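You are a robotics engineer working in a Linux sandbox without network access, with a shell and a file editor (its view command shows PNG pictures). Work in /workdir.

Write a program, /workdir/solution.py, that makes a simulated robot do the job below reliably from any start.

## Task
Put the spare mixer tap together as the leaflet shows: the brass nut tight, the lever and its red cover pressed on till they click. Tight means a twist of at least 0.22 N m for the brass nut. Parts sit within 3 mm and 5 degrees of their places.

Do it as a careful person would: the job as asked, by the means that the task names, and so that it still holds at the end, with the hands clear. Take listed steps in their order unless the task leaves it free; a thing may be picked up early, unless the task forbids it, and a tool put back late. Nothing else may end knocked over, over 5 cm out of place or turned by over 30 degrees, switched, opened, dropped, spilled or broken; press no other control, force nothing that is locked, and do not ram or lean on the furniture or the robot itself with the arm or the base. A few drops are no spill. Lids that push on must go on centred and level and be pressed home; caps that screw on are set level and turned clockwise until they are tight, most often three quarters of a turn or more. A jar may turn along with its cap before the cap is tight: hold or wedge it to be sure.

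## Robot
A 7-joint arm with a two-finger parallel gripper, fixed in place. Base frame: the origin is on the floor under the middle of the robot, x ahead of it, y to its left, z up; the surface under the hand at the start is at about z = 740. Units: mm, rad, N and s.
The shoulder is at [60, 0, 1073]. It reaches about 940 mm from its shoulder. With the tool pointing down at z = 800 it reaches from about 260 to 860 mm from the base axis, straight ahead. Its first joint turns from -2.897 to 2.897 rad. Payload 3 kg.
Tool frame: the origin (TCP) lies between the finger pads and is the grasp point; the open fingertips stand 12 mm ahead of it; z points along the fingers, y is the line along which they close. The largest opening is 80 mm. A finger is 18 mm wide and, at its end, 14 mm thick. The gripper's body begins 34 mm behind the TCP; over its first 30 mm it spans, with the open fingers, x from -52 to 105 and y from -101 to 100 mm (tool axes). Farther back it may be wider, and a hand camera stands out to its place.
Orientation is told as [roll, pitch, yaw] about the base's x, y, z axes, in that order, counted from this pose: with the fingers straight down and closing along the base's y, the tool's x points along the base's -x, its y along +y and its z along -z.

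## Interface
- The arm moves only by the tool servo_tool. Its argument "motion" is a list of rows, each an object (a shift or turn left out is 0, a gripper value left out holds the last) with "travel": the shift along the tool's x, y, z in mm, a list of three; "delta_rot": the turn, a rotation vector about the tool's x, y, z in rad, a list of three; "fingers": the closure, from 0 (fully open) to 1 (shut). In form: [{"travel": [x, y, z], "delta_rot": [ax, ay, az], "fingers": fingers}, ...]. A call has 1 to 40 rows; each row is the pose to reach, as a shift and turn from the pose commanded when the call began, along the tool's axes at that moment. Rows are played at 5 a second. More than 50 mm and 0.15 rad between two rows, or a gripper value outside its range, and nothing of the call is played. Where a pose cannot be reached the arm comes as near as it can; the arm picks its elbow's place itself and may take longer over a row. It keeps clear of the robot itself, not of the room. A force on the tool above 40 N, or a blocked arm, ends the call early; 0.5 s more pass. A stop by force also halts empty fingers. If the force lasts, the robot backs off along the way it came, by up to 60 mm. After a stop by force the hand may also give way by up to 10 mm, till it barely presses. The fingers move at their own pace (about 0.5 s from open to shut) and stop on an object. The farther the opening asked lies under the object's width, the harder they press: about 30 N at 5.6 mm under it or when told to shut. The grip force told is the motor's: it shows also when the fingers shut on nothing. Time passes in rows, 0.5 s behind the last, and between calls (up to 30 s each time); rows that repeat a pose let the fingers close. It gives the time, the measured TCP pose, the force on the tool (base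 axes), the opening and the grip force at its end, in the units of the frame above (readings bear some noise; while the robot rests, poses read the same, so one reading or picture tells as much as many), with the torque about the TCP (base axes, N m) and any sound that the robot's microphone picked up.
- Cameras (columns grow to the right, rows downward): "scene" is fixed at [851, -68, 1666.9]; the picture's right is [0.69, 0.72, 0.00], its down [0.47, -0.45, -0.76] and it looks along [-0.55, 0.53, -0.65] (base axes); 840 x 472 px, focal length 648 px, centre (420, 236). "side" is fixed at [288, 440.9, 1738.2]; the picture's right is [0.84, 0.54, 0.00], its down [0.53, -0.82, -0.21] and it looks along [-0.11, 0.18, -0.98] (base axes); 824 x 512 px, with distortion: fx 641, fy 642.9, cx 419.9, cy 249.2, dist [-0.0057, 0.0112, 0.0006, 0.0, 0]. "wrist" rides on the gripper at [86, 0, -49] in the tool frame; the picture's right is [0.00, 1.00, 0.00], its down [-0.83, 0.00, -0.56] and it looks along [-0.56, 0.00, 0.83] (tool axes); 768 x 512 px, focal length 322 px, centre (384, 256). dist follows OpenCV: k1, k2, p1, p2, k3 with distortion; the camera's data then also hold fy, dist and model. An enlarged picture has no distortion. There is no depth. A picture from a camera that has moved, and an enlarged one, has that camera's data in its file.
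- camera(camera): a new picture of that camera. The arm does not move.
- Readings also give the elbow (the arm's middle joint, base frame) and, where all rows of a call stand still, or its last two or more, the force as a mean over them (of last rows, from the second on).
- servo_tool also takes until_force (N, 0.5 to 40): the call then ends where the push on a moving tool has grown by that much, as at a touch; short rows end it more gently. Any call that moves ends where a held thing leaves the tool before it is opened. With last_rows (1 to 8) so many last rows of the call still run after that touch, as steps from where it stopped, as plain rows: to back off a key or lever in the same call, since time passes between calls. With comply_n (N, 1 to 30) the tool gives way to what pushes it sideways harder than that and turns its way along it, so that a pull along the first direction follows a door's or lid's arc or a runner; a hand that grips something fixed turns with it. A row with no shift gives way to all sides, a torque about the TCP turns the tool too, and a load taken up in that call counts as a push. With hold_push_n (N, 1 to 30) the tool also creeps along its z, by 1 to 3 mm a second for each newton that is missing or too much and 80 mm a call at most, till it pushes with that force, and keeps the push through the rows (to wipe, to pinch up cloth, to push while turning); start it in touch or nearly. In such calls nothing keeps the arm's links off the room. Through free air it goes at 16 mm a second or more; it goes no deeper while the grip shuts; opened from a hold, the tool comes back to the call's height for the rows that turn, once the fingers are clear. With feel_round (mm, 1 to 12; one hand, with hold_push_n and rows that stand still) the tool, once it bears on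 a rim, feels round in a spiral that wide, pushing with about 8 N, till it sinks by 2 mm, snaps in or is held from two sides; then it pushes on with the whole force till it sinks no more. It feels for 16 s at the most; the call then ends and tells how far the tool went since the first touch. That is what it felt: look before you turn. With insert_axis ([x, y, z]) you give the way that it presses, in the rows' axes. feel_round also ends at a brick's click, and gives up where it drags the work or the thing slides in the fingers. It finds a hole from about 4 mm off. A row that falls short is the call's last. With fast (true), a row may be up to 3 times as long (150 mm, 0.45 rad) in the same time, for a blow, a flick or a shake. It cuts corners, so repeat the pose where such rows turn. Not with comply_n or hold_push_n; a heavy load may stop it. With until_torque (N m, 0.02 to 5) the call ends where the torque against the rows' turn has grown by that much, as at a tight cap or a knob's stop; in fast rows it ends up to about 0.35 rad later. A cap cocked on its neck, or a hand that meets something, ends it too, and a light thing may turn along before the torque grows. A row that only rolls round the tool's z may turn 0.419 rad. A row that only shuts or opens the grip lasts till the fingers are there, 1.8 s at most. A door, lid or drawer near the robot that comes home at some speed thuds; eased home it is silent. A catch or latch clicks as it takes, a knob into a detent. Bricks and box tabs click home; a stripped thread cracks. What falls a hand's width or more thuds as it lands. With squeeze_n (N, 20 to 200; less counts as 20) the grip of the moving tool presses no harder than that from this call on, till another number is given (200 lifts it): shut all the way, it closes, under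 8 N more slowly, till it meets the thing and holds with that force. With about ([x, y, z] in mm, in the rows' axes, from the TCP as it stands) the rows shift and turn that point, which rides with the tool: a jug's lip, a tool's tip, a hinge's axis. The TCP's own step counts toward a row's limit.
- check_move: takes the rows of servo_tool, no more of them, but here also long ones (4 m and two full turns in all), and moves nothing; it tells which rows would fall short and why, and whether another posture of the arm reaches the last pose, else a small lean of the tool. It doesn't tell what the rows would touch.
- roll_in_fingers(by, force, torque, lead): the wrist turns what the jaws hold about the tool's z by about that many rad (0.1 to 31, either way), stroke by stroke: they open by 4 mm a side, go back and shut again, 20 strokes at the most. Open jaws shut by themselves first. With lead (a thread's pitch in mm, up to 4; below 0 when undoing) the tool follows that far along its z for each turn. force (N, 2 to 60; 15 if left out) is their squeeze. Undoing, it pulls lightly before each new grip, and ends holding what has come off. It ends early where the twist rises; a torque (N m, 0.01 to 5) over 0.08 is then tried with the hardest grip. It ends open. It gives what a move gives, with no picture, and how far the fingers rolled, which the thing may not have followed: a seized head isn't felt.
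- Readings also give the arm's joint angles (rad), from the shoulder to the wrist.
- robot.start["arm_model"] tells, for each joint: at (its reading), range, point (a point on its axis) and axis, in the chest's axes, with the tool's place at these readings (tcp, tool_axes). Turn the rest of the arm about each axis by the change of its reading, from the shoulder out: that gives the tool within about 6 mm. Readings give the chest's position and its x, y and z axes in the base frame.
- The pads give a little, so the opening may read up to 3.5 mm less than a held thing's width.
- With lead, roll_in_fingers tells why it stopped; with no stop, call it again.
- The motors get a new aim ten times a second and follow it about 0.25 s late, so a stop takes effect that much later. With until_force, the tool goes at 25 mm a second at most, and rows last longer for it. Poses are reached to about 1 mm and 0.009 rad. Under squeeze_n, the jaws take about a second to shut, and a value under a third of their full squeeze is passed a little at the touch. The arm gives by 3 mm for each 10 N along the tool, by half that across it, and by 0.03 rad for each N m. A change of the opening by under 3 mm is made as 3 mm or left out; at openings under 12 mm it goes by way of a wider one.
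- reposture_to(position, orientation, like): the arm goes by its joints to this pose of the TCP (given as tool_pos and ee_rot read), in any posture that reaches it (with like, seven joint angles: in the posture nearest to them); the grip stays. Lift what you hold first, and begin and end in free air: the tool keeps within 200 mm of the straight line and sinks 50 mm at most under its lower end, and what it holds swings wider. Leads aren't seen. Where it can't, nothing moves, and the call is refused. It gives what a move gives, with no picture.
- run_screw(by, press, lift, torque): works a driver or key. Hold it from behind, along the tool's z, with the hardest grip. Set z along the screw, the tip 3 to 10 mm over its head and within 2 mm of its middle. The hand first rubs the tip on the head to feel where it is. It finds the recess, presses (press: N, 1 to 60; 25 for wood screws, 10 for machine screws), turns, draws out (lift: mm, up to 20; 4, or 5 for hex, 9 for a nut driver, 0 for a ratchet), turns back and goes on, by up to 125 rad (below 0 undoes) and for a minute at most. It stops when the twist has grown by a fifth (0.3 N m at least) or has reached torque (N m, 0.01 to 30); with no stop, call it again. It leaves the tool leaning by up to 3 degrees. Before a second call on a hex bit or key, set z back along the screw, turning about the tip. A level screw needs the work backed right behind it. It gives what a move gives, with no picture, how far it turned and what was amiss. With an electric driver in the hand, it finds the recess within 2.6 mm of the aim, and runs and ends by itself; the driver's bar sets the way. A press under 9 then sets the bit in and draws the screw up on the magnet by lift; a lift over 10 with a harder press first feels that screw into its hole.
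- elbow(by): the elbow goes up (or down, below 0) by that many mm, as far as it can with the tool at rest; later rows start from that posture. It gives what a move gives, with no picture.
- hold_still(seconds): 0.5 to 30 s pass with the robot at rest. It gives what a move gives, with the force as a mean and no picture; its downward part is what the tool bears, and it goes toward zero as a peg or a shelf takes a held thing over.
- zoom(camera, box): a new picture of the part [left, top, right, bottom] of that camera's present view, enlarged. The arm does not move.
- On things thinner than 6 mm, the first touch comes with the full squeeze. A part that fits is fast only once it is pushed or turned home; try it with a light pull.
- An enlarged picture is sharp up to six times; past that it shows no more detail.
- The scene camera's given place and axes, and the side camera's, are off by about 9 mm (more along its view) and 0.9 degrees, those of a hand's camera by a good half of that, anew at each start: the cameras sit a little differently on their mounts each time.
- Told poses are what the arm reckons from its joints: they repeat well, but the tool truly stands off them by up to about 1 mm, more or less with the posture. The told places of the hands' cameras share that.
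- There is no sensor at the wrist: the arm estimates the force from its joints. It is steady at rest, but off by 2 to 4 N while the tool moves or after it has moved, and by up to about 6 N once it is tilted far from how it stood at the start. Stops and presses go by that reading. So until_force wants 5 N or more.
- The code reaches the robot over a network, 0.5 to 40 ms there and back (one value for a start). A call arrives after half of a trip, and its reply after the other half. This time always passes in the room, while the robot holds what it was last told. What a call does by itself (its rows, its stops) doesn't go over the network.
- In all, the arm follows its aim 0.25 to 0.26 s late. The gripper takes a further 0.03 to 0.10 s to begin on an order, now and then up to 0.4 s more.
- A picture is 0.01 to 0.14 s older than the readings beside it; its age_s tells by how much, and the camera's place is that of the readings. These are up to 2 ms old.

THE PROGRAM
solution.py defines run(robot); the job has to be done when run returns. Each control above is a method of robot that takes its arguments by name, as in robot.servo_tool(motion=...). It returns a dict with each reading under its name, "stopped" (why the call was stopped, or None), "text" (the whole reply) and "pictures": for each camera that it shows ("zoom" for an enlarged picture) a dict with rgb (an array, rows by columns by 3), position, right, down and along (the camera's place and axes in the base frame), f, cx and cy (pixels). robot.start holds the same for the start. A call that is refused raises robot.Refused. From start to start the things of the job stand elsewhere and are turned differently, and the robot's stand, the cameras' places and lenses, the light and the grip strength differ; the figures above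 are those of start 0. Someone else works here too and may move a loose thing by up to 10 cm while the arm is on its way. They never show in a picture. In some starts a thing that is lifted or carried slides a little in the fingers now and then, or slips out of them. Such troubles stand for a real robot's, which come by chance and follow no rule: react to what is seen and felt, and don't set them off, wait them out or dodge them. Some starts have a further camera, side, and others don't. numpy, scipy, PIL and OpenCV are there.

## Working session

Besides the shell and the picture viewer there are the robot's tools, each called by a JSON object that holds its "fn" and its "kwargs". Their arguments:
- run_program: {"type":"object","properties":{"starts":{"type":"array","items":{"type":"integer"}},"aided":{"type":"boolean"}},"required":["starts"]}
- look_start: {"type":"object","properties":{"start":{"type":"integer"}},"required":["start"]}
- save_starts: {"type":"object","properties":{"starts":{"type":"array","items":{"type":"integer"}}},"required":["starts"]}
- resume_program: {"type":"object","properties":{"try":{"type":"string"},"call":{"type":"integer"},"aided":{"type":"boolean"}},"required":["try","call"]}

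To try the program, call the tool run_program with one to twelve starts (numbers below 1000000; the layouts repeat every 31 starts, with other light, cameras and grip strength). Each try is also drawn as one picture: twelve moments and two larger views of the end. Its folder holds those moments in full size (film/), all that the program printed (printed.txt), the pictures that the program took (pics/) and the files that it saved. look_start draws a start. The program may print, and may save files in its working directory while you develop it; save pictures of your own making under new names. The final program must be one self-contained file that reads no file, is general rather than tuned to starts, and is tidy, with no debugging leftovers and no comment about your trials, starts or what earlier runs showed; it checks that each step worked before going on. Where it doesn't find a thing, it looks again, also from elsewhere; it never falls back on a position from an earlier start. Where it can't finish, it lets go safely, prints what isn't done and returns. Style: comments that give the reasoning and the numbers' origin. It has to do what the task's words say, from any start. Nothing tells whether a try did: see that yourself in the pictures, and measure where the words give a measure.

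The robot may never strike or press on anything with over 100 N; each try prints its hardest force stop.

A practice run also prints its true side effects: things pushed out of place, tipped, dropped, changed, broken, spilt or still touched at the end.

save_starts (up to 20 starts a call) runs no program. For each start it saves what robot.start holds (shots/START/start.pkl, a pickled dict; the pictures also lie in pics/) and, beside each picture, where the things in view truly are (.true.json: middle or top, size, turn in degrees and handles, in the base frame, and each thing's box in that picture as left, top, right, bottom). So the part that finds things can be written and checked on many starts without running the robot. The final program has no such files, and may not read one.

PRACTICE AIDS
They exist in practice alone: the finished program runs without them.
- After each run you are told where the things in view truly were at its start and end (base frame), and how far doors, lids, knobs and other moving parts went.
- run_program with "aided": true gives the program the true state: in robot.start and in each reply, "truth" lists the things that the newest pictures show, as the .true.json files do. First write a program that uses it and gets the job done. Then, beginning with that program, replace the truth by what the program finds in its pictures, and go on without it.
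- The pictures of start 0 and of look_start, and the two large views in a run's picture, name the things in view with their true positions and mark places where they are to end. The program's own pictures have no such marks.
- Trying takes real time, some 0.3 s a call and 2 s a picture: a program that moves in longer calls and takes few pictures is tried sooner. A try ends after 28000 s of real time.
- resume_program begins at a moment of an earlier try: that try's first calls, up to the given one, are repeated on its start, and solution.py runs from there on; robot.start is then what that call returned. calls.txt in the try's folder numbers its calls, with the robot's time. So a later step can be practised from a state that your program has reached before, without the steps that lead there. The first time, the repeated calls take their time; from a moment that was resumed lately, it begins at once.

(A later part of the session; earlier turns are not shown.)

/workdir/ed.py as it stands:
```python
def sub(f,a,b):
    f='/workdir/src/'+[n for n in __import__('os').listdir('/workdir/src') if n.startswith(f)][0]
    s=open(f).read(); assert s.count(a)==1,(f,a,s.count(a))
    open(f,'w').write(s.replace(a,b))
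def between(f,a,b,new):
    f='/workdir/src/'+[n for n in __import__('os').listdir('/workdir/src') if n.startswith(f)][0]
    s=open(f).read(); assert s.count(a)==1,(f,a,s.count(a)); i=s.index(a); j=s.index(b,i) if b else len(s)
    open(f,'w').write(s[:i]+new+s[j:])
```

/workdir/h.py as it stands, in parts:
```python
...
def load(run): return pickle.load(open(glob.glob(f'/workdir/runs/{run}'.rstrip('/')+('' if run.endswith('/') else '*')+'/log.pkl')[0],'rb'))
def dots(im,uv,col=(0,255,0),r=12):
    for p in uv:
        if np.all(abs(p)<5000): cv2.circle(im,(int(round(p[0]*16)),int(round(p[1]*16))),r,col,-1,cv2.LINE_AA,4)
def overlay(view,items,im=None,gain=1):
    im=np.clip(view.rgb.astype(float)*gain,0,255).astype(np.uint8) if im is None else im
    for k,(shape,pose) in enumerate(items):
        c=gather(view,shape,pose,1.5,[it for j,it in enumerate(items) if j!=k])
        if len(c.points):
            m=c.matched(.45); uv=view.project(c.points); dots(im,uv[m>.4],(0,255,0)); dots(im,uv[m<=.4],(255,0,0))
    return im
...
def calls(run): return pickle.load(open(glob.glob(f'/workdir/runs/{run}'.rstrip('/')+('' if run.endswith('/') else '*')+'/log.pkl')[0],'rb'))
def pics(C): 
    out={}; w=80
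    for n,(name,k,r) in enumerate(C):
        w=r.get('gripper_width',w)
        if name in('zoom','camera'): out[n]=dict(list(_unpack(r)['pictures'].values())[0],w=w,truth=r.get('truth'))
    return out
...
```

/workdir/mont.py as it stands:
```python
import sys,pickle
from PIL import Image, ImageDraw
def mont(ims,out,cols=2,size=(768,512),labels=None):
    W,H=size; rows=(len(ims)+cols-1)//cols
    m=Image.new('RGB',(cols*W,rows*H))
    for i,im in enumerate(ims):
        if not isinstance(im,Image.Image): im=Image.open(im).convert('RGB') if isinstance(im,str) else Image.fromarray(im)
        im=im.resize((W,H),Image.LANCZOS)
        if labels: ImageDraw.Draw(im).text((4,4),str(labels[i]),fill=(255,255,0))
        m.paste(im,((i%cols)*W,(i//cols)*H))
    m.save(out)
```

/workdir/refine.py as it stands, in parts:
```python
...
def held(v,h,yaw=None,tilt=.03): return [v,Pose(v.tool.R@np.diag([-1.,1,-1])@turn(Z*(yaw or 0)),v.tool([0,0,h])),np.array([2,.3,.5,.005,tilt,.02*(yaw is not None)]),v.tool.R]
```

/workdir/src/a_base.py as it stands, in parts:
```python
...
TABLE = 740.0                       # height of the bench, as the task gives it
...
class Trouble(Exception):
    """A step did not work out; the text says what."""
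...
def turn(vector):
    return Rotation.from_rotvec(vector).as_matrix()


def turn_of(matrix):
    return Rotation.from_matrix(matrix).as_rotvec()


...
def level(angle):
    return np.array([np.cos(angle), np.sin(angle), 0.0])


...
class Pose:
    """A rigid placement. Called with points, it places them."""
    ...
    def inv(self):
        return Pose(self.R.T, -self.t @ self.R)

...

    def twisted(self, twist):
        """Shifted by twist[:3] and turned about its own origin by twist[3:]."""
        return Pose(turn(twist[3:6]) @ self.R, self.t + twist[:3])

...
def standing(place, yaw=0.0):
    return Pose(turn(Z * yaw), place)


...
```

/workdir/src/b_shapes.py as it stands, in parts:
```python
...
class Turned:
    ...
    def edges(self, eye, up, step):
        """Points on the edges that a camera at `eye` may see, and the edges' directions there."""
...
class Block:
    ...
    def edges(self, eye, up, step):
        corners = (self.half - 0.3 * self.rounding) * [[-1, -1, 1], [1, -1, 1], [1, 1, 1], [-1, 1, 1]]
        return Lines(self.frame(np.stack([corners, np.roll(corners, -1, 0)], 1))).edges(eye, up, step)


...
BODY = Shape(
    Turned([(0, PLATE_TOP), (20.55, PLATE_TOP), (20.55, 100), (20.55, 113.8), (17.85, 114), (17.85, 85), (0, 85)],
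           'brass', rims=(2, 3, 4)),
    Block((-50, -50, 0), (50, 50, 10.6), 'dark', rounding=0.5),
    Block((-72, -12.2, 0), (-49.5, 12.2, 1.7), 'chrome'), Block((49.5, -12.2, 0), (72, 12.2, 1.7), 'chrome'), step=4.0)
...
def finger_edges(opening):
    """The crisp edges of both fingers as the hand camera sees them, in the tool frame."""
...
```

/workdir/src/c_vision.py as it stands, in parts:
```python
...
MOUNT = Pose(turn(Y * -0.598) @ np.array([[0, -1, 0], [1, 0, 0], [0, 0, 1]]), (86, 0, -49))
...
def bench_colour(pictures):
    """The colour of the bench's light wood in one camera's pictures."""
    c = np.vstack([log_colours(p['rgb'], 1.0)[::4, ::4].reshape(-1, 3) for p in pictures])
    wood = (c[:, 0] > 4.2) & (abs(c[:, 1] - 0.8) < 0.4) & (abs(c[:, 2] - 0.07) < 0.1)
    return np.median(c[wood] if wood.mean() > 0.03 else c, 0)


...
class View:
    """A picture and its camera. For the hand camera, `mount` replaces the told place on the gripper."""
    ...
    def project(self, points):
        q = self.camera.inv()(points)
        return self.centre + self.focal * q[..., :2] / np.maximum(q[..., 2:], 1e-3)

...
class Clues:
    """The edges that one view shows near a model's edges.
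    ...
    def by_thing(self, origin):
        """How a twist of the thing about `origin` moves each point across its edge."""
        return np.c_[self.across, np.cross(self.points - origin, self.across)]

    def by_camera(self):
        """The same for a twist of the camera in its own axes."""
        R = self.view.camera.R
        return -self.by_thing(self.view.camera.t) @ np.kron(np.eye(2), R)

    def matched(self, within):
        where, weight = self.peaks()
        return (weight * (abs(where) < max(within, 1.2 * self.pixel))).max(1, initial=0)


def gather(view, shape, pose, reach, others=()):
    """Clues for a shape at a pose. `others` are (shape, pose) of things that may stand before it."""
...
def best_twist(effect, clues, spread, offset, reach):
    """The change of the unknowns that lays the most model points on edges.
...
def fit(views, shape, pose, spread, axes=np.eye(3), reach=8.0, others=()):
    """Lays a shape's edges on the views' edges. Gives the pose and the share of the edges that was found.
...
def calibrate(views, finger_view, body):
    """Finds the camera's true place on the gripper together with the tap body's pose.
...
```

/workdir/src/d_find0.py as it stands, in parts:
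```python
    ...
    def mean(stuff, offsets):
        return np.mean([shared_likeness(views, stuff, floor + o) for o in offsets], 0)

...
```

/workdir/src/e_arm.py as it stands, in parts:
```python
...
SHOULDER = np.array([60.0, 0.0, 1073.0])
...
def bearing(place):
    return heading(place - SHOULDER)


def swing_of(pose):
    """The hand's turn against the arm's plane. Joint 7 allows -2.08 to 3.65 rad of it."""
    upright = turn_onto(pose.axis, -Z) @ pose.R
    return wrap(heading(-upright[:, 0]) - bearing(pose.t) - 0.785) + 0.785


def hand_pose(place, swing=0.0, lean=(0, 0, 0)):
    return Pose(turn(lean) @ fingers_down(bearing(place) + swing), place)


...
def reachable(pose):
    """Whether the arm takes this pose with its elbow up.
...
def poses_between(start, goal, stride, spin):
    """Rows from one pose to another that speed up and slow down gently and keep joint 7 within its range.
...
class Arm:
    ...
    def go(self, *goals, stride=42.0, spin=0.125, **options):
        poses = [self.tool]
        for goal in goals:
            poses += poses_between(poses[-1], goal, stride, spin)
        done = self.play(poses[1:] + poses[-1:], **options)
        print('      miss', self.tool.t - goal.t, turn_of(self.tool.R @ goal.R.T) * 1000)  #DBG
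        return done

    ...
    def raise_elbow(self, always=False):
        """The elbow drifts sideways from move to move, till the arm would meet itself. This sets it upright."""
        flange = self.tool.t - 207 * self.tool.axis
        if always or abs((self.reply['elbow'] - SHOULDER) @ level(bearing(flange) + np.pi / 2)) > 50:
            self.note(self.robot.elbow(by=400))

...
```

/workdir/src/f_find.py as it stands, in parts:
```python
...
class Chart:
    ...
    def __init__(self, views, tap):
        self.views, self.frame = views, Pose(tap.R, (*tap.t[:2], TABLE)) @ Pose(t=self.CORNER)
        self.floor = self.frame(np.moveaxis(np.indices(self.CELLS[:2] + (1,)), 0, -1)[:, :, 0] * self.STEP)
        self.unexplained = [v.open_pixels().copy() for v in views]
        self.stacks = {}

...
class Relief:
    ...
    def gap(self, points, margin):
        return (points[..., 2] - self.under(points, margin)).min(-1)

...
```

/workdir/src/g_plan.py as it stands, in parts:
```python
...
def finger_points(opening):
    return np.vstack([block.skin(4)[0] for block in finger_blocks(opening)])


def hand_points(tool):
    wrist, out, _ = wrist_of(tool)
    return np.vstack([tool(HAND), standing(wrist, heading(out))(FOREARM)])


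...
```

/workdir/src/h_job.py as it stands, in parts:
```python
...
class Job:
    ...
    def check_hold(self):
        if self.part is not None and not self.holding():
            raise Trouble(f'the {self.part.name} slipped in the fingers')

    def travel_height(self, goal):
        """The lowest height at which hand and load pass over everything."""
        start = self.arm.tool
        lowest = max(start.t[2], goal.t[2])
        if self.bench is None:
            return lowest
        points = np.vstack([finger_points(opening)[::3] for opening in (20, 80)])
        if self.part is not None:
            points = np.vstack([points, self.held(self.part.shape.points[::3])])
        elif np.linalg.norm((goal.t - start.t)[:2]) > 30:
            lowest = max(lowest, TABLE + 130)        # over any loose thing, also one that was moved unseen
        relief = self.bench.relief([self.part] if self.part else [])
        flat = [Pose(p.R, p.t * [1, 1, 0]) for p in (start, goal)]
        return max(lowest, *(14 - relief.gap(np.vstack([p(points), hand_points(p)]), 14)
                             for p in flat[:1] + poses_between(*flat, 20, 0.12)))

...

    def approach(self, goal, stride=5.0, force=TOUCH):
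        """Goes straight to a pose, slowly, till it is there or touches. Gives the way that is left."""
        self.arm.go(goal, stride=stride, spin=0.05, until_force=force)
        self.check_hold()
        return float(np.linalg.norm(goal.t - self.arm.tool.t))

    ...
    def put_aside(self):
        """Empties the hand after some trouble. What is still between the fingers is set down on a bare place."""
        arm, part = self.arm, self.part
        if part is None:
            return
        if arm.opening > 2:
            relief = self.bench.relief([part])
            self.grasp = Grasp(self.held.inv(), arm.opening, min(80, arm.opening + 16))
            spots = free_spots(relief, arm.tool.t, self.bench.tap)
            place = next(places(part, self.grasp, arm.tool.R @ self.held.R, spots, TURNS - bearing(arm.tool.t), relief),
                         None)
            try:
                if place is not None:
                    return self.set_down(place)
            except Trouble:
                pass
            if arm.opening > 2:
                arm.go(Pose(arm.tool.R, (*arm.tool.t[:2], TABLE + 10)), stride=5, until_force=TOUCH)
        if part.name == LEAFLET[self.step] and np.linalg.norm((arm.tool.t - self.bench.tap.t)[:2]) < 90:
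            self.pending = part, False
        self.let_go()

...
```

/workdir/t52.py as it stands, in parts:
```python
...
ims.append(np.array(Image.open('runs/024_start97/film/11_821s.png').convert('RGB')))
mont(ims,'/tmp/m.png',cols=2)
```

```bash
cd /workdir; export OMP_NUM_THREADS=1; cat > /tmp/e.py <<'E'
import sys; sys.path.insert(0,'/workdir')
from ed import *
between('h',"    def travel_height(self, goal):","    def approach(",'''    def safe_height(self, goal):
        """The lowest height at which hand and load pass over everything on the way to a pose."""
        start = self.arm.tool
        if self.bench is None:
            return max(start.t[2], goal.t[2])
        points, lowest = np.vstack([finger_points(opening)[::3] for opening in (20, 80)]), TABLE
        if self.part is not None:
            points = np.vstack([points, self.held(self.part.shape.points[::3])])
        elif np.linalg.norm((goal.t - start.t)[:2]) > 30:
            lowest = TABLE + 130        # over any loose thing, also one that was moved unseen
        relief = self.bench.relief([self.part] if self.part else [])
        flat = [p.at_height(0) for p in (start, goal)]
        return max(lowest, *(14 - relief.gap(np.vstack([p(points), hand_points(p)]), 14)
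                             for p in flat[:1] + poses_between(*flat, 20, 0.12)))

    def cross(self, goal, opening):
        """Goes up, across and down to a pose in free air. True if the arm gets there."""
        arm, safe, corners = self.arm, self.safe_height(goal), []
        for end in (arm.tool, goal):
            # Far out the arm doesn't reach the height of the way's other end. Then the way slants.
            heights = np.arange(max(arm.tool.t[2], goal.t[2]), safe, -10)
            height = next((h for h in heights if reachable(end.at_height(h))), safe)
            corners += [end.at_height(height)] * int(height > end.t[2] + 1)
        arm.go(*corners, goal, stride=42 if self.part is None else 30, opening=opening)
        self.check_hold()
        if arm.stopped:
            raise Trouble('the hand met something on its way')
        there = np.linalg.norm(goal.t - arm.tool.t) < 8 and np.linalg.norm(turn_of(goal.R @ arm.tool.R.T)) < 0.04
        arm.raise_elbow(always=not there)
        return there

    def travel(self, goal, opening=None):
        """A joint may come to its end on the way. Then the arm tries again, at last by way of an easy posture."""
        if self.cross(goal, opening) or self.cross(goal, opening):
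            return
        self.cross(hand_pose(SHOULDER * X + level(bearing(goal.t)) * 520 + Z * (TABLE + 200), swing_of(goal)), opening)
        if not self.cross(goal, opening):
            raise Trouble("the arm doesn't get to where it has to")

''')
sub('a',"""    def twisted(self, twist):""","""    def at_height(self, height):
        return Pose(self.R, (*self.t[:2], height))

    def twisted(self, twist):""")
sub('h',"arm.go(Pose(arm.tool.R, (*arm.tool.t[:2], TABLE + 10)), stride=5","arm.go(arm.tool.at_height(TABLE + 10), stride=5")
sub('f',"Pose(tap.R, (*tap.t[:2], TABLE)) @","tap.at_height(TABLE) @")
E
python /tmp/e.py; grep -n 'toward(' src/*.py; cat t48.py | head -30; python - <<'E'
import pickle,glob
for s in ('027_start93','027_start124','024_start93'):
    C=pickle.load(open(glob.glob(f'/workdir/runs/{s}/log.pkl')[0],'rb'))
    p=C[0][2]['pictures']['wrist']; print(s,{k:v for k,v in p.items() if k!='rgb'}, C[0][2]['tool_pos'])
    for n in (2,14,16,18,19,20,21):
        if C[n][0]=='zoom': print(n,C[n][1],{k:v for k,v in C[n][2]['pictures']['zoom'].items() if k not in('rgb','right','down','along')})
E
```

```text
src/a_base.py:99:    def toward(self, other, share):
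from h import *
src=open('src/c_vision.py').read(); src=src[src.index('def calibrate'):]
src=src[:src.index("    quality, _,")]+'''    return [refine(offset, r, views) for r in VAR]
'''
src=src.replace("return min(found[0], np.mean(found)), offset","return (found[0] if not with_body else (found[0], np.mean(found[1:]))), offset")
exec(src)
VAR=[(3, 3, 2, 1.5, 1.2, 1.2, 1.2),(1.5,1.2,1.2,1.2,1.2),(2,1.5,1.2,1.2,1.2)]
D=pickle.load(open('/tmp/cals.pkl','rb'))
for s in sorted(D)[int(sys.argv[1])::2]:
    d=D[s]; V=[View(p,d['bench'],MOUNT,p['w']) for p in d['P']]
    R=calibrate(V[:3],V[3],standing(d['post']+[2,-2,0],d['yaw']+.02))
    print(s,' | '.join('%.2f %.2f z%.1f rot%s tap%s'%(*r[0],r[1][2],(r[1][3:6]*1000).round().astype(int),(r[3].t-d['post']).round(1)) for r in R),flush=True)
027_start93 {'position': array([-230.1,  463.2, 1180.9]), 'right': array([-1.2e-03,  1.0e+00,  7.0e-04]), 'down': array([8.266e-01, 6.000e-04, 5.629e-01]), 'along': array([ 0.5629,  0.0013, -0.8266]), 'f': 321.9, 'cx': 384.0, 'cy': 256.0, 'age_s': 0.033} [-146.3, 462.7, 1137.0]
2 {'camera': 'wrist', 'box': [106, 0, 661, 370]} {'position': array([ -42.8,  513.9, 1124.2]), 'f': 445.5, 'cx': 384.7, 'cy': 354.2, 'age_s': 0.041}
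14 {'camera': 'wrist', 'box': [188, 78, 571, 333]} {'position': array([159.5, 645.1, 963.9]), 'f': 645.6, 'cx': 393.0, 'cy': 357.3, 'age_s': 0.049}
16 {'camera': 'wrist', 'box': [189, 73, 572, 328]} {'position': array([211.8, 541.3, 964. ]), 'f': 645.6, 'cx': 391.0, 'cy': 367.3, 'age_s': 0.047}
19 {'camera': 'wrist', 'box': [192, 79, 572, 332]} {'position': array([317.9, 596.4, 964.1]), 'f': 650.7, 'cx': 388.0, 'cy': 358.1, 'age_s': 0.035}
21 {'camera': 'wrist', 'box': [160, 310, 608, 512]} {'position': array([317.9, 596.4, 964.2]), 'f': 551.9, 'cx': 384.0, 'cy': 73.1, 'age_s': 0.026}
027_start124 {'position': array([ 270.5,  433.1, 1138. ]), 'right': array([ 5.0e-04,  1.0e+00, -1.9e-03]), 'down': array([8.281e-01, 7.000e-04, 5.606e-01]), 'along': array([ 0.5606, -0.0018, -0.8281]), 'f': 321.9, 'cx': 384.0, 'cy': 256.0, 'age_s': 0.016} [356.2, 432.0, 1089.0]
2 {'camera': 'wrist', 'box': [106, 0, 661, 370]} {'position': array([ 411.3,  384.1, 1128.8]), 'f': 445.5, 'cx': 384.7, 'cy': 354.2, 'age_s': 0.015}
14 {'camera': 'wrist', 'box': [190, 80, 570, 333]} {'position': array([149.2, 648.3, 964.8]), 'f': 650.7, 'cx': 392.1, 'cy': 356.0, 'age_s': 0.026}
16 {'camera': 'wrist', 'box': [193, 76, 575, 330]} {'position': array([208.5, 538.7, 963.8]), 'f': 647.2, 'cx': 384.0, 'cy': 362.6, 'age_s': 0.034}
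19 {'camera': 'wrist', 'box': [193, 77, 575, 332]} {'position': array([315.1, 600.4, 964. ]), 'f': 646.4, 'cx': 384.0, 'cy': 359.4, 'age_s': 0.027}
21 {'camera': 'wrist', 'box': [160, 310, 608, 512]} {'position': array([315.1, 600.4, 964. ]), 'f': 551.9, 'cx': 384.0, 'cy': 73.1, 'age_s': 0.028}
024_start93 {'position': array([-230.1,  463.2, 1180.9]), 'right': array([-1.2e-03,  1.0e+00,  7.0e-04]), 'down': array([8.266e-01, 6.000e-04, 5.629e-01]), 'along': array([ 0.5629,  0.0013, -0.8266]), 'f': 321.9, 'cx': 384.0, 'cy': 256.0, 'age_s': 0.033} [-146.3, 462.7, 1137.0]
2 {'camera': 'wrist', 'box': [106, 0, 661, 370]} {'position': array([ -43.4,  513.7, 1124.2]), 'f': 445.5, 'cx': 384.7, 'cy': 354.2, 'age_s': 0.037}
14 {'camera': 'wrist', 'box': [192, 79, 573, 334]} {'position': array([151.7, 637.2, 963.8]), 'f': 646.4, 'cx': 387.0, 'cy': 355.4, 'age_s': 0.034}
16 {'camera': 'wrist', 'box': [190, 73, 573, 328]} {'position': array([206.7, 535.4, 964. ]), 'f': 645.6, 'cx': 389.0, 'cy': 367.3, 'age_s': 0.042}
19 {'camera': 'wrist', 'box': [193, 79, 574, 333]} {'position': array([312.3, 590.8, 963.9]), 'f': 648.9, 'cx': 385.0, 'cy': 356.8, 'age_s': 0.043}
21 {'camera': 'wrist', 'box': [160, 310, 608, 512]} {'position': array([312.3, 590.8, 963.8]), 'f': 551.9, 'cx': 384.0, 'cy': 73.1, 'age_s': 0.034}
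```

```bash
cd /workdir; export OMP_NUM_THREADS=1; grep '^TAP' runs/027_start93/printed.txt runs/027_start124/printed.txt runs/024_start93/printed.txt; cat > t54.py <<'E'
from h import *
run=sys.argv[1]; ns=[int(a) for a in sys.argv[2].split(',')]
C=calls(run); P=pics(C)
bench=bench_colour([P[n] for n in sorted(P)[:6]])
V=[View(P[n],bench,MOUNT,P[n]['w']) for n in ns]
m,t,q=calibrate(V[:3],V[3],standing(np.array([229,618,740.]),0)); d=MOUNT.inv()@m; print(d.t,turn_of(d.R)*1000,t.t,q)
ims=[overlay(v,[(BODY,t)]) for v in V[:3]]
pts,al=finger_edges(V[3].opening).edges(None,None,.4); im=V[3].rgb.copy(); dots(im,V[3].project(V[3].tool(pts))); ims.append(im)
mont(ims,'/tmp/m.png',cols=2)
# each view alone: where is the body?
S=[View(P[n],bench,m,P[n]['w']) for n in sorted(P)[:6]]
for v in V[:3]+S:
    p,e=fit([v],BODY,t,[4,4,6,0,0,.01],reach=6); print(v.camera.t,p.t,round(e,2))
p,e=fit(S,BODY,t,[4,4,6,0,0,.01],reach=6); print('survey',p.t,e)
p,e=fit(V[:3],BODY,t,[4,4,6,0,0,.01],reach=6); print('close',p.t,e)
E
python t54.py 027_start93 14,16,19,21
```

```text
runs/027_start93/printed.txt:TAP [228.84 619.13 738.68] -0.00897314189047631 0.6269731167538735 [  0.01   4.12 -12.38]
runs/027_start124/printed.txt:TAP [230.33 618.44 740.13] 0.004760141755823819 0.7798930746171558 [  0.05  -1.64 -10.09]
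runs/024_start93/printed.txt:TAP [228.93 618.41 738.39] 0.0002771564427560727 0.31852673653505065 [ -0.29   3.05 -16.2 ]
runs/024_start93/printed.txt:TAP [229.01 618.22 738.07] -0.0020052848041436765 0.3285591691265423 [ -0.25   3.08 -16.2 ]
runs/024_start93/printed.txt:TAP [229.01 618.22 738.13] 0.0014773319887546393 0.3306113964626663 [ -0.21   3.16 -15.78]
runs/024_start93/printed.txt:TAP [228.97 618.33 737.98] -0.0020078875847798867 0.3454234513443441 [ -0.26   2.98 -16.32]
[  0.24   4.37 -12.46] [11.02  1.68  0.38] [228.93 619.05 738.57] 0.6331370906259807
[156.32 646.34 976.66] [231.1  617.45 735.97] 0.72
[210.58 538.09 976.76] [229.72 620.44 736.02] 0.7
[321.17 595.36 976.85] [226.78 619.31 735.82] 0.76
[ -42.36  510.5  1136.95] [228.93 619.03 738.22] 0.79
[  41.1   345.52 1141.27] [230.61 620.16 734.58] 0.74
[ 161.56  331.43 1141.87] [230.45 618.86 734.98] 0.77
[ 221.35  531.66 1142.04] [230.29 618.76 737.7 ] 0.76
[ 269.16  276.85 1142.76] [231.53 619.64 732.38] 0.75
[ 425.84  363.86 1141.56] [230.7  619.06 734.29] 0.94
survey [230.8  619.8  733.88] 0.7691588499552902
close [229.   618.97 738.33] 0.5184355305060245
```

View /tmp/m.png

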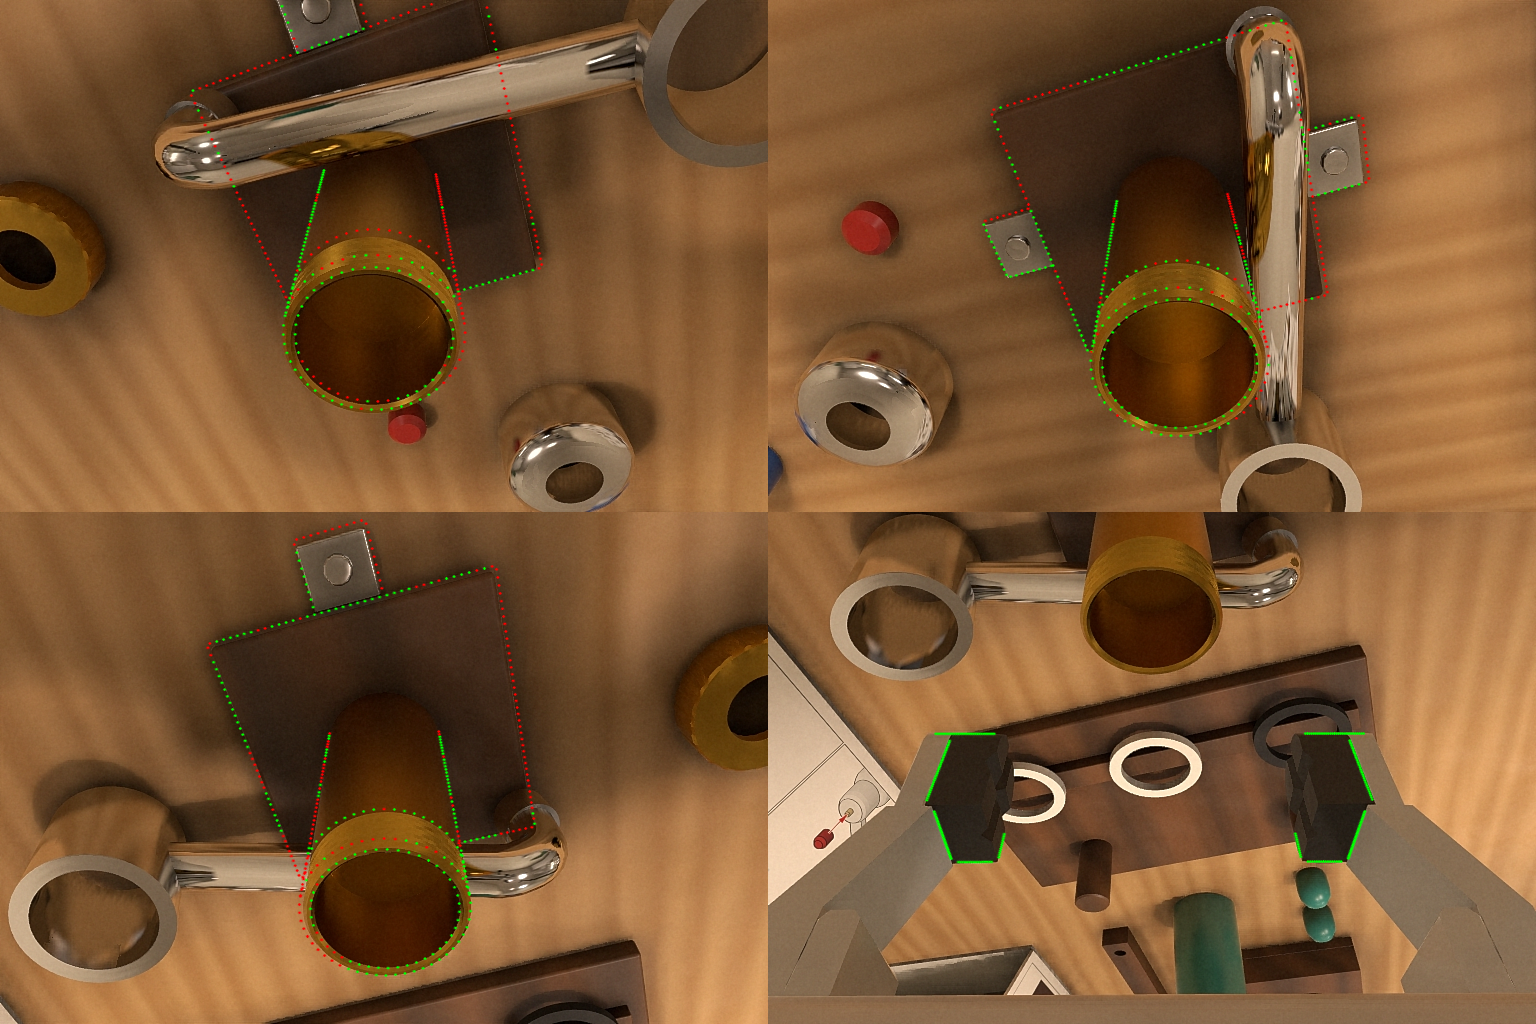

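```bash
cd /workdir; export OMP_NUM_THREADS=1; cat mkcal.py; ls -la /tmp/cals.pkl; cat > t55.py <<'E'
from h import *
def calibrate(views, finger_view, body, fs):
    points, along = finger_edges(finger_view.opening).edges(None, None, 0.4)
    points, along = finger_view.tool(points), along @ finger_view.tool.R.T
    spread = np.array([6, 6, 9, 0.008, 0.008, 0.008, 10, 10, 1.5, 0.1, fs])
    told=[v.focal for v in views+[finger_view]]
    def refine(offset, reaches, with_body):
        for reach in reaches:
            mount, pose = MOUNT @ Pose(turn(offset[3:6]), offset[:3]), body.twisted(np.r_[offset[6:9], 0, 0, offset[9]])
            for view,f in zip(views + [finger_view],told):
                view.camera = view.tool @ mount; view.focal=f*(1+offset[10])
            clues = [Clues(finger_view, points, along, reach)] + [gather(v, BODY, pose, reach) for v in with_body]
            byf=lambda c: ((c.across@c.view.camera.R)[:,:2]*c.view.camera.inv()(c.points)[:,:2]).sum(1)
            effect = [np.c_[c.by_camera(), c.by_thing(pose.t)[:, [0, 1, 2, 5]] * (k > 0), byf(c)*bool(with_body)] for k, c in enumerate(clues)]
            offset = offset + best_twist(np.vstack(effect), clues, spread, offset, reach)
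        found = [c.matched(0.5).mean() for c in clues]
        return (found[0] if not with_body else (found[0], np.mean(found[1:]))), offset, mount, pose
    starts = [np.r_[shift, np.zeros(8)] for shift in itertools.product((-11, -4, 4, 11), (-11, -4, 4, 11), (-11, 0, 11))]
    offset = max((refine(s, (8, 5, 3, 1.5, 1.2), []) for s in starts), key=lambda r: r[0])[1]
    refine(offset, [1.2], [])
    body = fit(views, BODY, body, [8, 8, 1, 0, 0, 0.1], reach=14)[0]
    out=[]
    for spread[10],r in ((1e-6,(1.5,1.2,1.2,1.2,1.2)),(.015,(3,3,2,2,1.5,1.2,1.2,1.2))):
        out.append(refine(offset,r,views))
    return out
D=pickle.load(open('/tmp/cals.pkl','rb'))
for s in sorted(D)[int(sys.argv[1])::2]:
    d=D[s]; V=[View(p,d['bench'],MOUNT,p['w']) for p in d['P']]
    R=calibrate(V[:3],V[3],standing(d['post']+[2,-2,0],d['yaw']+.02),.015)
    print(s,' | '.join('%.2f %.2f z%.1f f%.2f%% rot%s tap%s'%(*r[0],r[1][2],r[1][10]*100,(r[1][3:6]*1000).round().astype(int),(r[3].t-d['post']).round(1)) for r in R),flush=True)
E
(python t55.py 0 > /tmp/o1 & python t55.py 1 > /tmp/o2; wait); cat /tmp/o1 /tmp/o2
```

```text
from h import *
import re
out={}
for d in sorted(glob.glob('runs/01[35]*')+glob.glob('runs/02[1-9]*')):
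    s=int(d.split('start')[1])
    if s in out: continue
    m=re.search(r'^TAP \[(.*?)\] (\S+)',open(d+'/printed.txt').read(),re.M)
    if not m: continue
    C=pickle.load(open(d+'/log.pkl','rb'))[:45]; P=pics(C); ns=sorted(P)[:10]
    t=np.array(m.group(1).split(),float); t[2]=740
    out[s]=dict(bench=bench_colour([P[n] for n in ns[:6]]),P=[P[n] for n in ns[6:]],post=t,yaw=float(m.group(2)))
pickle.dump(out,open('/tmp/cals.pkl','wb')); print(len(out))
-rw-r--r-- 1 agent agent 146329504 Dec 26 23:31 /tmp/cals.pkl
2 0.95 0.79 z4.9 f-0.00% rot[ 4  6 -1] tap[ 0.  -0.  -0.1] | 0.95 0.79 z5.0 f-0.03% rot[ 4  6 -1] tap[ 0.  -0.  -0.1]
6 0.94 0.76 z-2.0 f0.00% rot[ 1  2 -2] tap[0.  0.  0.5] | 0.94 0.75 z-2.2 f0.15% rot[ 1  2 -2] tap[0.  0.  0.4]
8 0.96 0.69 z-9.6 f-0.00% rot[5 4 4] tap[-0.  -0.   0.3] | 0.96 0.69 z-9.6 f-0.05% rot[5 4 5] tap[-0.  -0.   0.3]
12 0.96 0.81 z5.6 f-0.00% rot[2 2 0] tap[0.  0.  0.7] | 0.96 0.81 z5.7 f-0.15% rot[2 2 0] tap[0.  0.  0.8]
15 0.96 0.79 z2.9 f-0.00% rot[ 1 -1  2] tap[-0.1 -0.   0. ] | 0.96 0.79 z3.3 f-0.32% rot[0 0 2] tap[-0.1 -0.   0.2]
35 0.96 0.78 z0.8 f-0.00% rot[3 1 2] tap[-0.  0.  0.] | 0.96 0.78 z0.9 f-0.13% rot[3 1 2] tap[-0.   0.   0.1]
41 0.94 0.74 z20.1 f0.00% rot[4 0 4] tap[0.  0.  0.3] | 0.94 0.74 z20.1 f0.03% rot[4 0 4] tap[0.  0.  0.3]
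45 0.96 0.75 z-7.3 f-0.00% rot[10 -8  0] tap[-0.   0.   0.9] | 0.96 0.75 z-7.2 f-0.11% rot[10 -8  0] tap[-0.   0.   0.9]
62 0.94 0.74 z-4.2 f0.00% rot[ 0 -5 -5] tap[-0.   0.  -0.8] | 0.94 0.74 z-4.3 f0.08% rot[ 0 -5 -5] tap[-0.   0.  -0.9]
65 0.96 0.75 z-0.6 f-0.00% rot[ 9 -4 -3] tap[ 0.  -0.  -0.1] | 0.96 0.75 z-0.3 f-0.20% rot[ 9 -5 -3] tap[-0. -0.  0.]
93 0.95 0.56 z-12.5 f-0.00% rot[11  2  0] tap[-0.1  0.3 -1.2] | 0.96 0.74 z-9.6 f-3.07% rot[11  6  0] tap[-0.  -0.  -1.2]
95 0.94 0.75 z1.4 f0.00% rot[ 4 -4 -2] tap[ 0.  -0.  -1.2] | 0.94 0.76 z0.6 f0.76% rot[ 6 -4 -2] tap[ 0.   0.  -1.5]
97 0.96 0.76 z2.5 f-0.00% rot[12  2  3] tap[ 0.  -0.   0.1] | 0.96 0.76 z2.9 f-0.30% rot[11  2  3] tap[-0.   0.   0.3]
99 0.96 0.76 z4.9 f-0.00% rot[-6 -2  3] tap[-0.  -0.   0.3] | 0.96 0.76 z5.0 f-0.04% rot[-6 -2  3] tap[-0.  -0.   0.3]
101 0.95 0.76 z3.6 f-0.00% rot[ 5 -9 -2] tap[ 0. -0. -0.] | 0.95 0.76 z3.8 f-0.18% rot[ 4 -9 -2] tap[ 0.  -0.   0.1]
103 0.94 0.77 z-3.5 f0.00% rot[-7 -2 -3] tap[-0.   0.   0.3] | 0.94 0.77 z-3.8 f0.27% rot[-7 -2 -4] tap[-0.   0.   0.2]
5 0.94 0.72 z-12.4 f0.00% rot[-2 -1  2] tap[-0.  -0.  -0.5] | 0.94 0.72 z-12.6 f0.18% rot[-2 -1  2] tap[-0.   0.  -0.6]
7 0.95 0.77 z-10.5 f-0.00% rot[4 1 1] tap[-0.   0.  -0.4] | 0.95 0.77 z-10.2 f-0.19% rot[3 1 1] tap[-0.   0.  -0.3]
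9 0.95 0.71 z12.9 f0.00% rot[ 2 -1  0] tap[-0.  -0.  -0.6] | 0.95 0.71 z12.7 f0.21% rot[ 3 -1  0] tap[-0.  -0.  -0.7]
13 0.94 0.75 z1.8 f-0.00% rot[ 9 -4 -6] tap[ 0. -0.  0.] | 0.94 0.75 z2.2 f-0.29% rot[ 8 -4 -6] tap[-0.  -0.   0.2]
34 0.94 0.71 z6.6 f-0.00% rot[ 0 -3  2] tap[0.  0.  0.2] | 0.94 0.71 z6.9 f-0.26% rot[ 0 -3  2] tap[-0.   0.   0.3]
37 0.94 0.74 z-8.5 f0.00% rot[-7 -5 -3] tap[0.  0.  0.3] | 0.94 0.74 z-8.7 f0.16% rot[-6 -5 -3] tap[0.  0.  0.2]
42 0.95 0.78 z3.1 f-0.00% rot[-4 -3 -4] tap[ 0.  -0.   0.2] | 0.95 0.78 z3.2 f-0.10% rot[-4 -3 -4] tap[ 0.  -0.   0.3]
46 0.96 0.73 z1.3 f0.00% rot[ 0 -3 -2] tap[ 0.  -0.   0.2] | 0.96 0.73 z1.3 f0.01% rot[ 0 -3 -2] tap[ 0.  -0.   0.2]
63 0.95 0.73 z-4.6 f-0.00% rot[15  2  0] tap[0.  0.  0.2] | 0.95 0.73 z-4.2 f-0.38% rot[14  2  0] tap[-0.  -0.   0.4]
66 0.96 0.74 z-0.1 f-0.00% rot[6 2 3] tap[-0.  -0.   0.4] | 0.96 0.74 z0.1 f-0.20% rot[5 2 4] tap[-0.  -0.   0.6]
94 0.95 0.77 z11.0 f0.00% rot[ 6 -2 -3] tap[-0.   0.  -0.1] | 0.95 0.76 z11.0 f0.04% rot[ 6 -2 -3] tap[-0.   0.  -0.1]
96 0.97 0.79 z2.8 f0.00% rot[-2 -1 -3] tap[-0.   0.   0.2] | 0.97 0.79 z2.7 f0.17% rot[-2 -1 -3] tap[ 0.  -0.   0.1]
98 0.96 0.77 z3.4 f-0.00% rot[5 3 1] tap[-0.   0.   0.3] | 0.96 0.77 z3.6 f-0.17% rot[5 3 1] tap[-0.   0.   0.4]
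100 0.96 0.77 z-1.7 f-0.00% rot[ -5 -10  -3] tap[ 0.   0.  -0.2] | 0.96 0.77 z-1.5 f-0.12% rot[ -5 -10  -3] tap[ 0.  -0.  -0.2]
102 0.95 0.74 z3.9 f-0.00% rot[-4 -3 -4] tap[-0.   0.  -0.6] | 0.95 0.74 z3.9 f-0.06% rot[-4 -3 -4] tap[-0.   0.  -0.6]
```

```bash
cd /workdir; grep -v miss runs/027_start93/printed.txt | sed -n '/===== 0 spout/,/WAYS base/p' | grep -v FOUND | cut -c1-210 | head -32;  grep -v miss runs/027_start124/printed.txt | sed -n '/===== 0 spout/,/HELD base/p' | grep -v FOUND | cut -c1-210 | head -24; python - <<'E'
import pickle,glob
for s in ('027_start93','027_start124'):
    C=pickle.load(open(glob.glob(f'/workdir/runs/{s}/log.pkl')[0],'rb'))
    print(C[0][2]['text'][:700])
E
```

```text
===== 0 spout [427.57 472.62 746.66] [-0.38 -0.05 41.06] 71
  [22] t65.9 20  [216.3 730.0 845.3] [0.0 0.058 -1.586] F[-0.4 -0.2 0.5] T[0.09 -0.1 0.04] w71.1/0.1 
  [23] t67.3 elbow by=400 [216.4 730.0 845.3] [-0.002 0.059 -1.586] F[-1.3 -0.5 0.7] T[0.1 -0.18 0.1] w71.1/0.1 out of reach approached as far as the arm can: row 1
  [24] pic
AGAIN spout [210.65 736.88 741.6 ] [-1.57 -5.28  1.77] [0.02 0.   0.01] 0.72 0.8010733127593994
  [25] t68.8 3  [212.4 727.6 831.4] [-0.002 0.07 -1.578] F[-0.9 -1.5 0.7] T[0.21 -0.13 0.02] w71.1/0.1 
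  [26] t71.8 12 until_force=6.0 [212.0 727.3 790.4] [-0.002 0.078 -1.57] F[-0.2 -1.8 0.2] T[0.16 -0.04 -0.03] w71.1/0.1 
  [27] t72.7 2 until_force=6.0 [212.0 727.2 786.1] [-0.002 0.08 -1.58] F[-0.3 -2.0 0.9] T[0.26 -0.03 -0.04] w71.1/0.1 
  [28] t73.6 2 until_force=6.0 [211.8 727.1 787.3] [-0.002 0.08 -1.571] F[-0.5 -2.0 0.3] T[0.23 -0.04 -0.08] w71.1/0.0 
  [29] t75.0 3 squeeze_n=60 [211.8 727.1 787.2] [-0.002 0.08 -1.571] F[-0.4 -2.0 0.4] T[0.23 -0.03 -0.07] w54.2/44.4 
  [30] t76.9 7 until_force=20 [211.8 727.1 803.1] [-0.002 0.084 -1.571] F[-0.9 -0.2 -2.2] T[0.17 -0.2 -0.14] w54.2/44.0 
  [31] t82.9 27  [419.8 466.2 817.9] [0.038 0.12 -2.386] F[-1.0 -1.9 -0.8] T[0.43 -0.09 0.05] w54.2/43.6 
  [32] t86.0 13 until_force=6.0 [420.2 464.9 789.0] [0.038 0.125 -2.386] F[-0.5 -1.4 -0.4] T[0.24 -0.01 0.1] w54.2/43.9 
  [33] t87.4 3  [420.1 464.8 789.0] [0.036 0.134 -2.386] F[-0.7 -1.4 1.2] T[0.2 0.0 0.04] w71.2/0.1 
  [34] t89.5 8  [413.1 460.8 848.5] [0.036 0.134 -2.386] F[0.7 -1.6 -0.8] T[0.24 0.05 -0.12] w71.2/0.0 
===== 0 base seal mount [-23.7    3.12  14.  ] 25
  [35] t95.5 27  [33.6 577.3 841.1] [0.003 0.004 1.426] F[-0.6 -2.7 0.8] T[0.25 -0.09 -0.06] w25.2/0.1 
  [36] t96.6 elbow by=400 [33.3 577.4 841.2] [0.001 0.004 1.426] F[-0.2 -3.2 0.6] T[0.37 -0.1 -0.12] w25.2/0.1 out of reach approached as far as the arm can: row 1
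  [37] pic
AGAIN base seal [ 54.52 570.1  759.91] [-1.72 -3.38 -0.09] [ 0.  0. -0.] 0.47 0.843185305595398
  [38] t98.6 6  [32.2 570.3 823.5] [0.004 0.002 1.435] F[0.2 -2.5 1.4] T[0.33 0.03 0.12] w25.2/0.1 
  [39] t101.5 12 until_force=6.0 [32.6 572.6 782.0] [0.0 -0.002 1.429] F[-0.3 -1.3 0.7] T[0.18 -0.16 0.03] w25.2/0.0 
  [40] t102.5 2 until_force=6.0 [32.4 572.4 779.0] [0.0 -0.002 1.429] F[-0.2 -1.0 1.0] T[0.15 -0.06 0.02] w25.2/0.0 
  [41] t103.8 3 squeeze_n=60 [32.3 572.4 779.0] [0.0 -0.002 1.429] F[-0.2 -1.0 1.0] T[0.15 -0.04 0.03] w0.0/32.7 
  [42] t105.2 3  [32.4 572.4 779.0] [0.0 -0.002 1.429] F[-0.2 -0.9 1.0] T[0.13 -0.05 0.03] w25.0/0.1 
  [43] t107.3 8  [32.3 571.9 838.5] [0.0 -0.002 1.429] F[0.3 -1.7 0.4] T[0.28 0.1 -0.13] w25.0/0.1 
TROUBLE the fingers didn't get hold of the base seal
  [44] t110.7 14  [-73.6 590.5 1085.3] [0.0 0.0 1.794] F[0.1 -2.1 0.5] T[0.33 0.06 -0.09] w79.6/0.1 
  [45] pic
  [46] t112.9 8  [26.1 431.1 1084.7] [-0.005 0.0 1.655] F[-0.5 -1.8 0.1] T[0.19 0.0 -0.13] w79.6/0.0 
  [47] pic
  [48] t114.9 7  [176.1 417.4 1084.9] [0.007 0.0 1.307] F[-0.4 -1.5 1.2] T[0.13 -0.19 -0.11] w79.6/0.1 
===== 0 spout [428.61 471.9  746.66] [-0.38 -0.05 41.06] 71
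  [22] t65.1 20  [211.2 727.6 843.7] [-0.005 0.054 -1.582] F[1.2 -1.1 -0.3] T[0.07 0.1 0.15] w71.1/0.0 
  [23] t66.2 elbow by=400 [211.8 728.1 844.3] [-0.005 0.056 -1.581] F[-0.7 -0.7 -1.1] T[-0.02 -0.12 0.13] w71.1/0.1 out of reach approached as far as the arm can: row 1
  [24] pic
AGAIN spout [212.23 739.7  746.34] [ 1.21 -0.47  2.37] [ 0.02 -0.    0.  ] 0.68 0.8173869848251343
  [25] t67.6 3  [211.8 727.1 831.4] [0.007 0.077 -1.58] F[0.0 -0.3 0.2] T[0.01 -0.06 0.16] w71.1/0.1 
  [26] t70.6 12 until_force=6.0 [211.4 729.5 790.2] [-0.002 0.073 -1.57] F[-0.5 -1.9 0.3] T[0.23 0.0 0.08] w71.1/0.0 
  [27] t71.5 2 until_force=6.0 [212.0 730.6 785.7] [-0.01 0.071 -1.581] F[-0.3 -2.2 0.9] T[0.24 0.01 0.17] w71.1/0.1 
  [28] t72.4 2 until_force=6.0 [211.8 730.1 787.3] [-0.002 0.073 -1.571] F[0.0 -1.7 -1.1] T[0.18 -0.12 0.09] w71.1/0.1 
  [29] t73.3 2 until_force=6.0 [212.3 730.6 786.4] [-0.005 0.08 -1.578] F[-0.4 -1.2 -0.3] T[0.11 -0.02 0.05] w71.1/0.0 
  [30] t74.2 2 until_force=6.0 [211.6 729.2 786.5] [-0.002 0.071 -1.578] F[0.8 -0.9 0.1] T[0.07 0.07 0.17] w71.1/0.0 
  [31] t75.5 3 squeeze_n=60 [211.7 729.2 786.4] [-0.002 0.071 -1.578] F[0.5 -0.5 -0.1] T[0.03 0.01 0.16] w54.3/37.0 
  [32] t77.4 7 until_force=20 [211.2 730.0 802.8] [-0.002 0.077 -1.578] F[0.9 -1.7 -4.2] T[0.37 -0.02 0.05] w54.3/37.1 
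  [33] t83.2 26  [419.3 464.2 812.6] [0.04 0.126 -2.377] F[0.1 -1.4 -1.9] T[0.24 -0.02 0.1] w54.3/37.0 
  [34] t85.9 13 until_force=6.0 [418.8 464.3 787.3] [0.037 0.127 -2.386] F[-1.0 -0.3 -3.3] T[0.12 -0.23 0.05] w54.3/37.6 stopped in row 11: FORCE
  [35] t87.2 3  [418.9 464.4 787.3] [0.037 0.127 -2.386] F[-0.7 0.1 -0.2] T[-0.02 -0.1 0.06] w71.4/0.1 
  [36] t89.4 8  [412.3 460.8 846.9] [0.037 0.127 -2.386] F[-0.4 -0.8 -2.6] T[0.04 -0.1 -0.05] w71.4/0.0 
===== 0 base seal mount [-23.9   0.   14. ] 25
  [37] t95.2 26  [31.5 570.3 835.7] [0.002 -0.005 1.571] F[0.7 -2.1 0.0] T[0.22 -0.06 0.09] w24.6/0.0 
  [38] pic
AGAIN base seal [ 56.81 571.04 759.7 ] [ 0.67  1.03 -0.3 ] [-0.  0.  0.] 0.82 0.9970163702964783
  [39] t97.1 6  [32.8 570.4 819.1] [0.0 0.002 1.571] F[-0.8 -1.4 0.6] T[0.08 -0.06 0.09] w24.6/0.0 
  [40] t100.0 12 until_force=6.0 [32.6 570.3 777.5] [0.0 0.002 1.579] F[0.3 -0.4 0.0] T[0.0 0.07 0.14] w24.6/0.1 
  [41] t101.0 2 until_force=6.0 [32.8 570.2 774.7] [0.0 0.002 1.579] F[-0.2 -0.8 -0.3] T[0.07 -0.05 0.13] w24.6/0.0 
clock: 0.0
tool_pos: [-146.3, 462.7, 1137.0]
ee_rot: [0.0, 0.0, 0.0]
wrist_force: [0.0, 0.0, 0.0]
wrist_torque: [0.0, 0.0, 0.0]
gripper_width: 80.1
gripper_force: 0.0
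joint angles: [1.504, -0.185, 0.456, 2.086, 0.086, 1.223, 1.923]
elbow: [25.0, 17.0, 1397.0]
chest position: [-0.1, -0.0, 1072.8]
chest axes: [[1.0, -0.0004, 0.0], [0.0004, 1.0, 0.0], [0.0, 0.0, 1.0]]
clock: 0.0
tool_pos: [356.2, 432.0, 1089.0]
ee_rot: [0.0, 0.0, 0.0]
wrist_force: [0.0, 0.0, 0.0]
wrist_torque: [0.0, 0.0, 0.0]
gripper_width: 80.1
gripper_force: 0.2
joint angles: [0.962, -0.084, 0.009, 2.121, 0.002, 1.105, 0.97]
elbow: [91.0, 46.0, 1395.2]
chest position: [-0.0, -0.1, 1073.1]
chest axes: [[1.0, 0.0, 0.0], [0.0, 1.0, 0.0], [0.0, 0.0, 1.0]]
```

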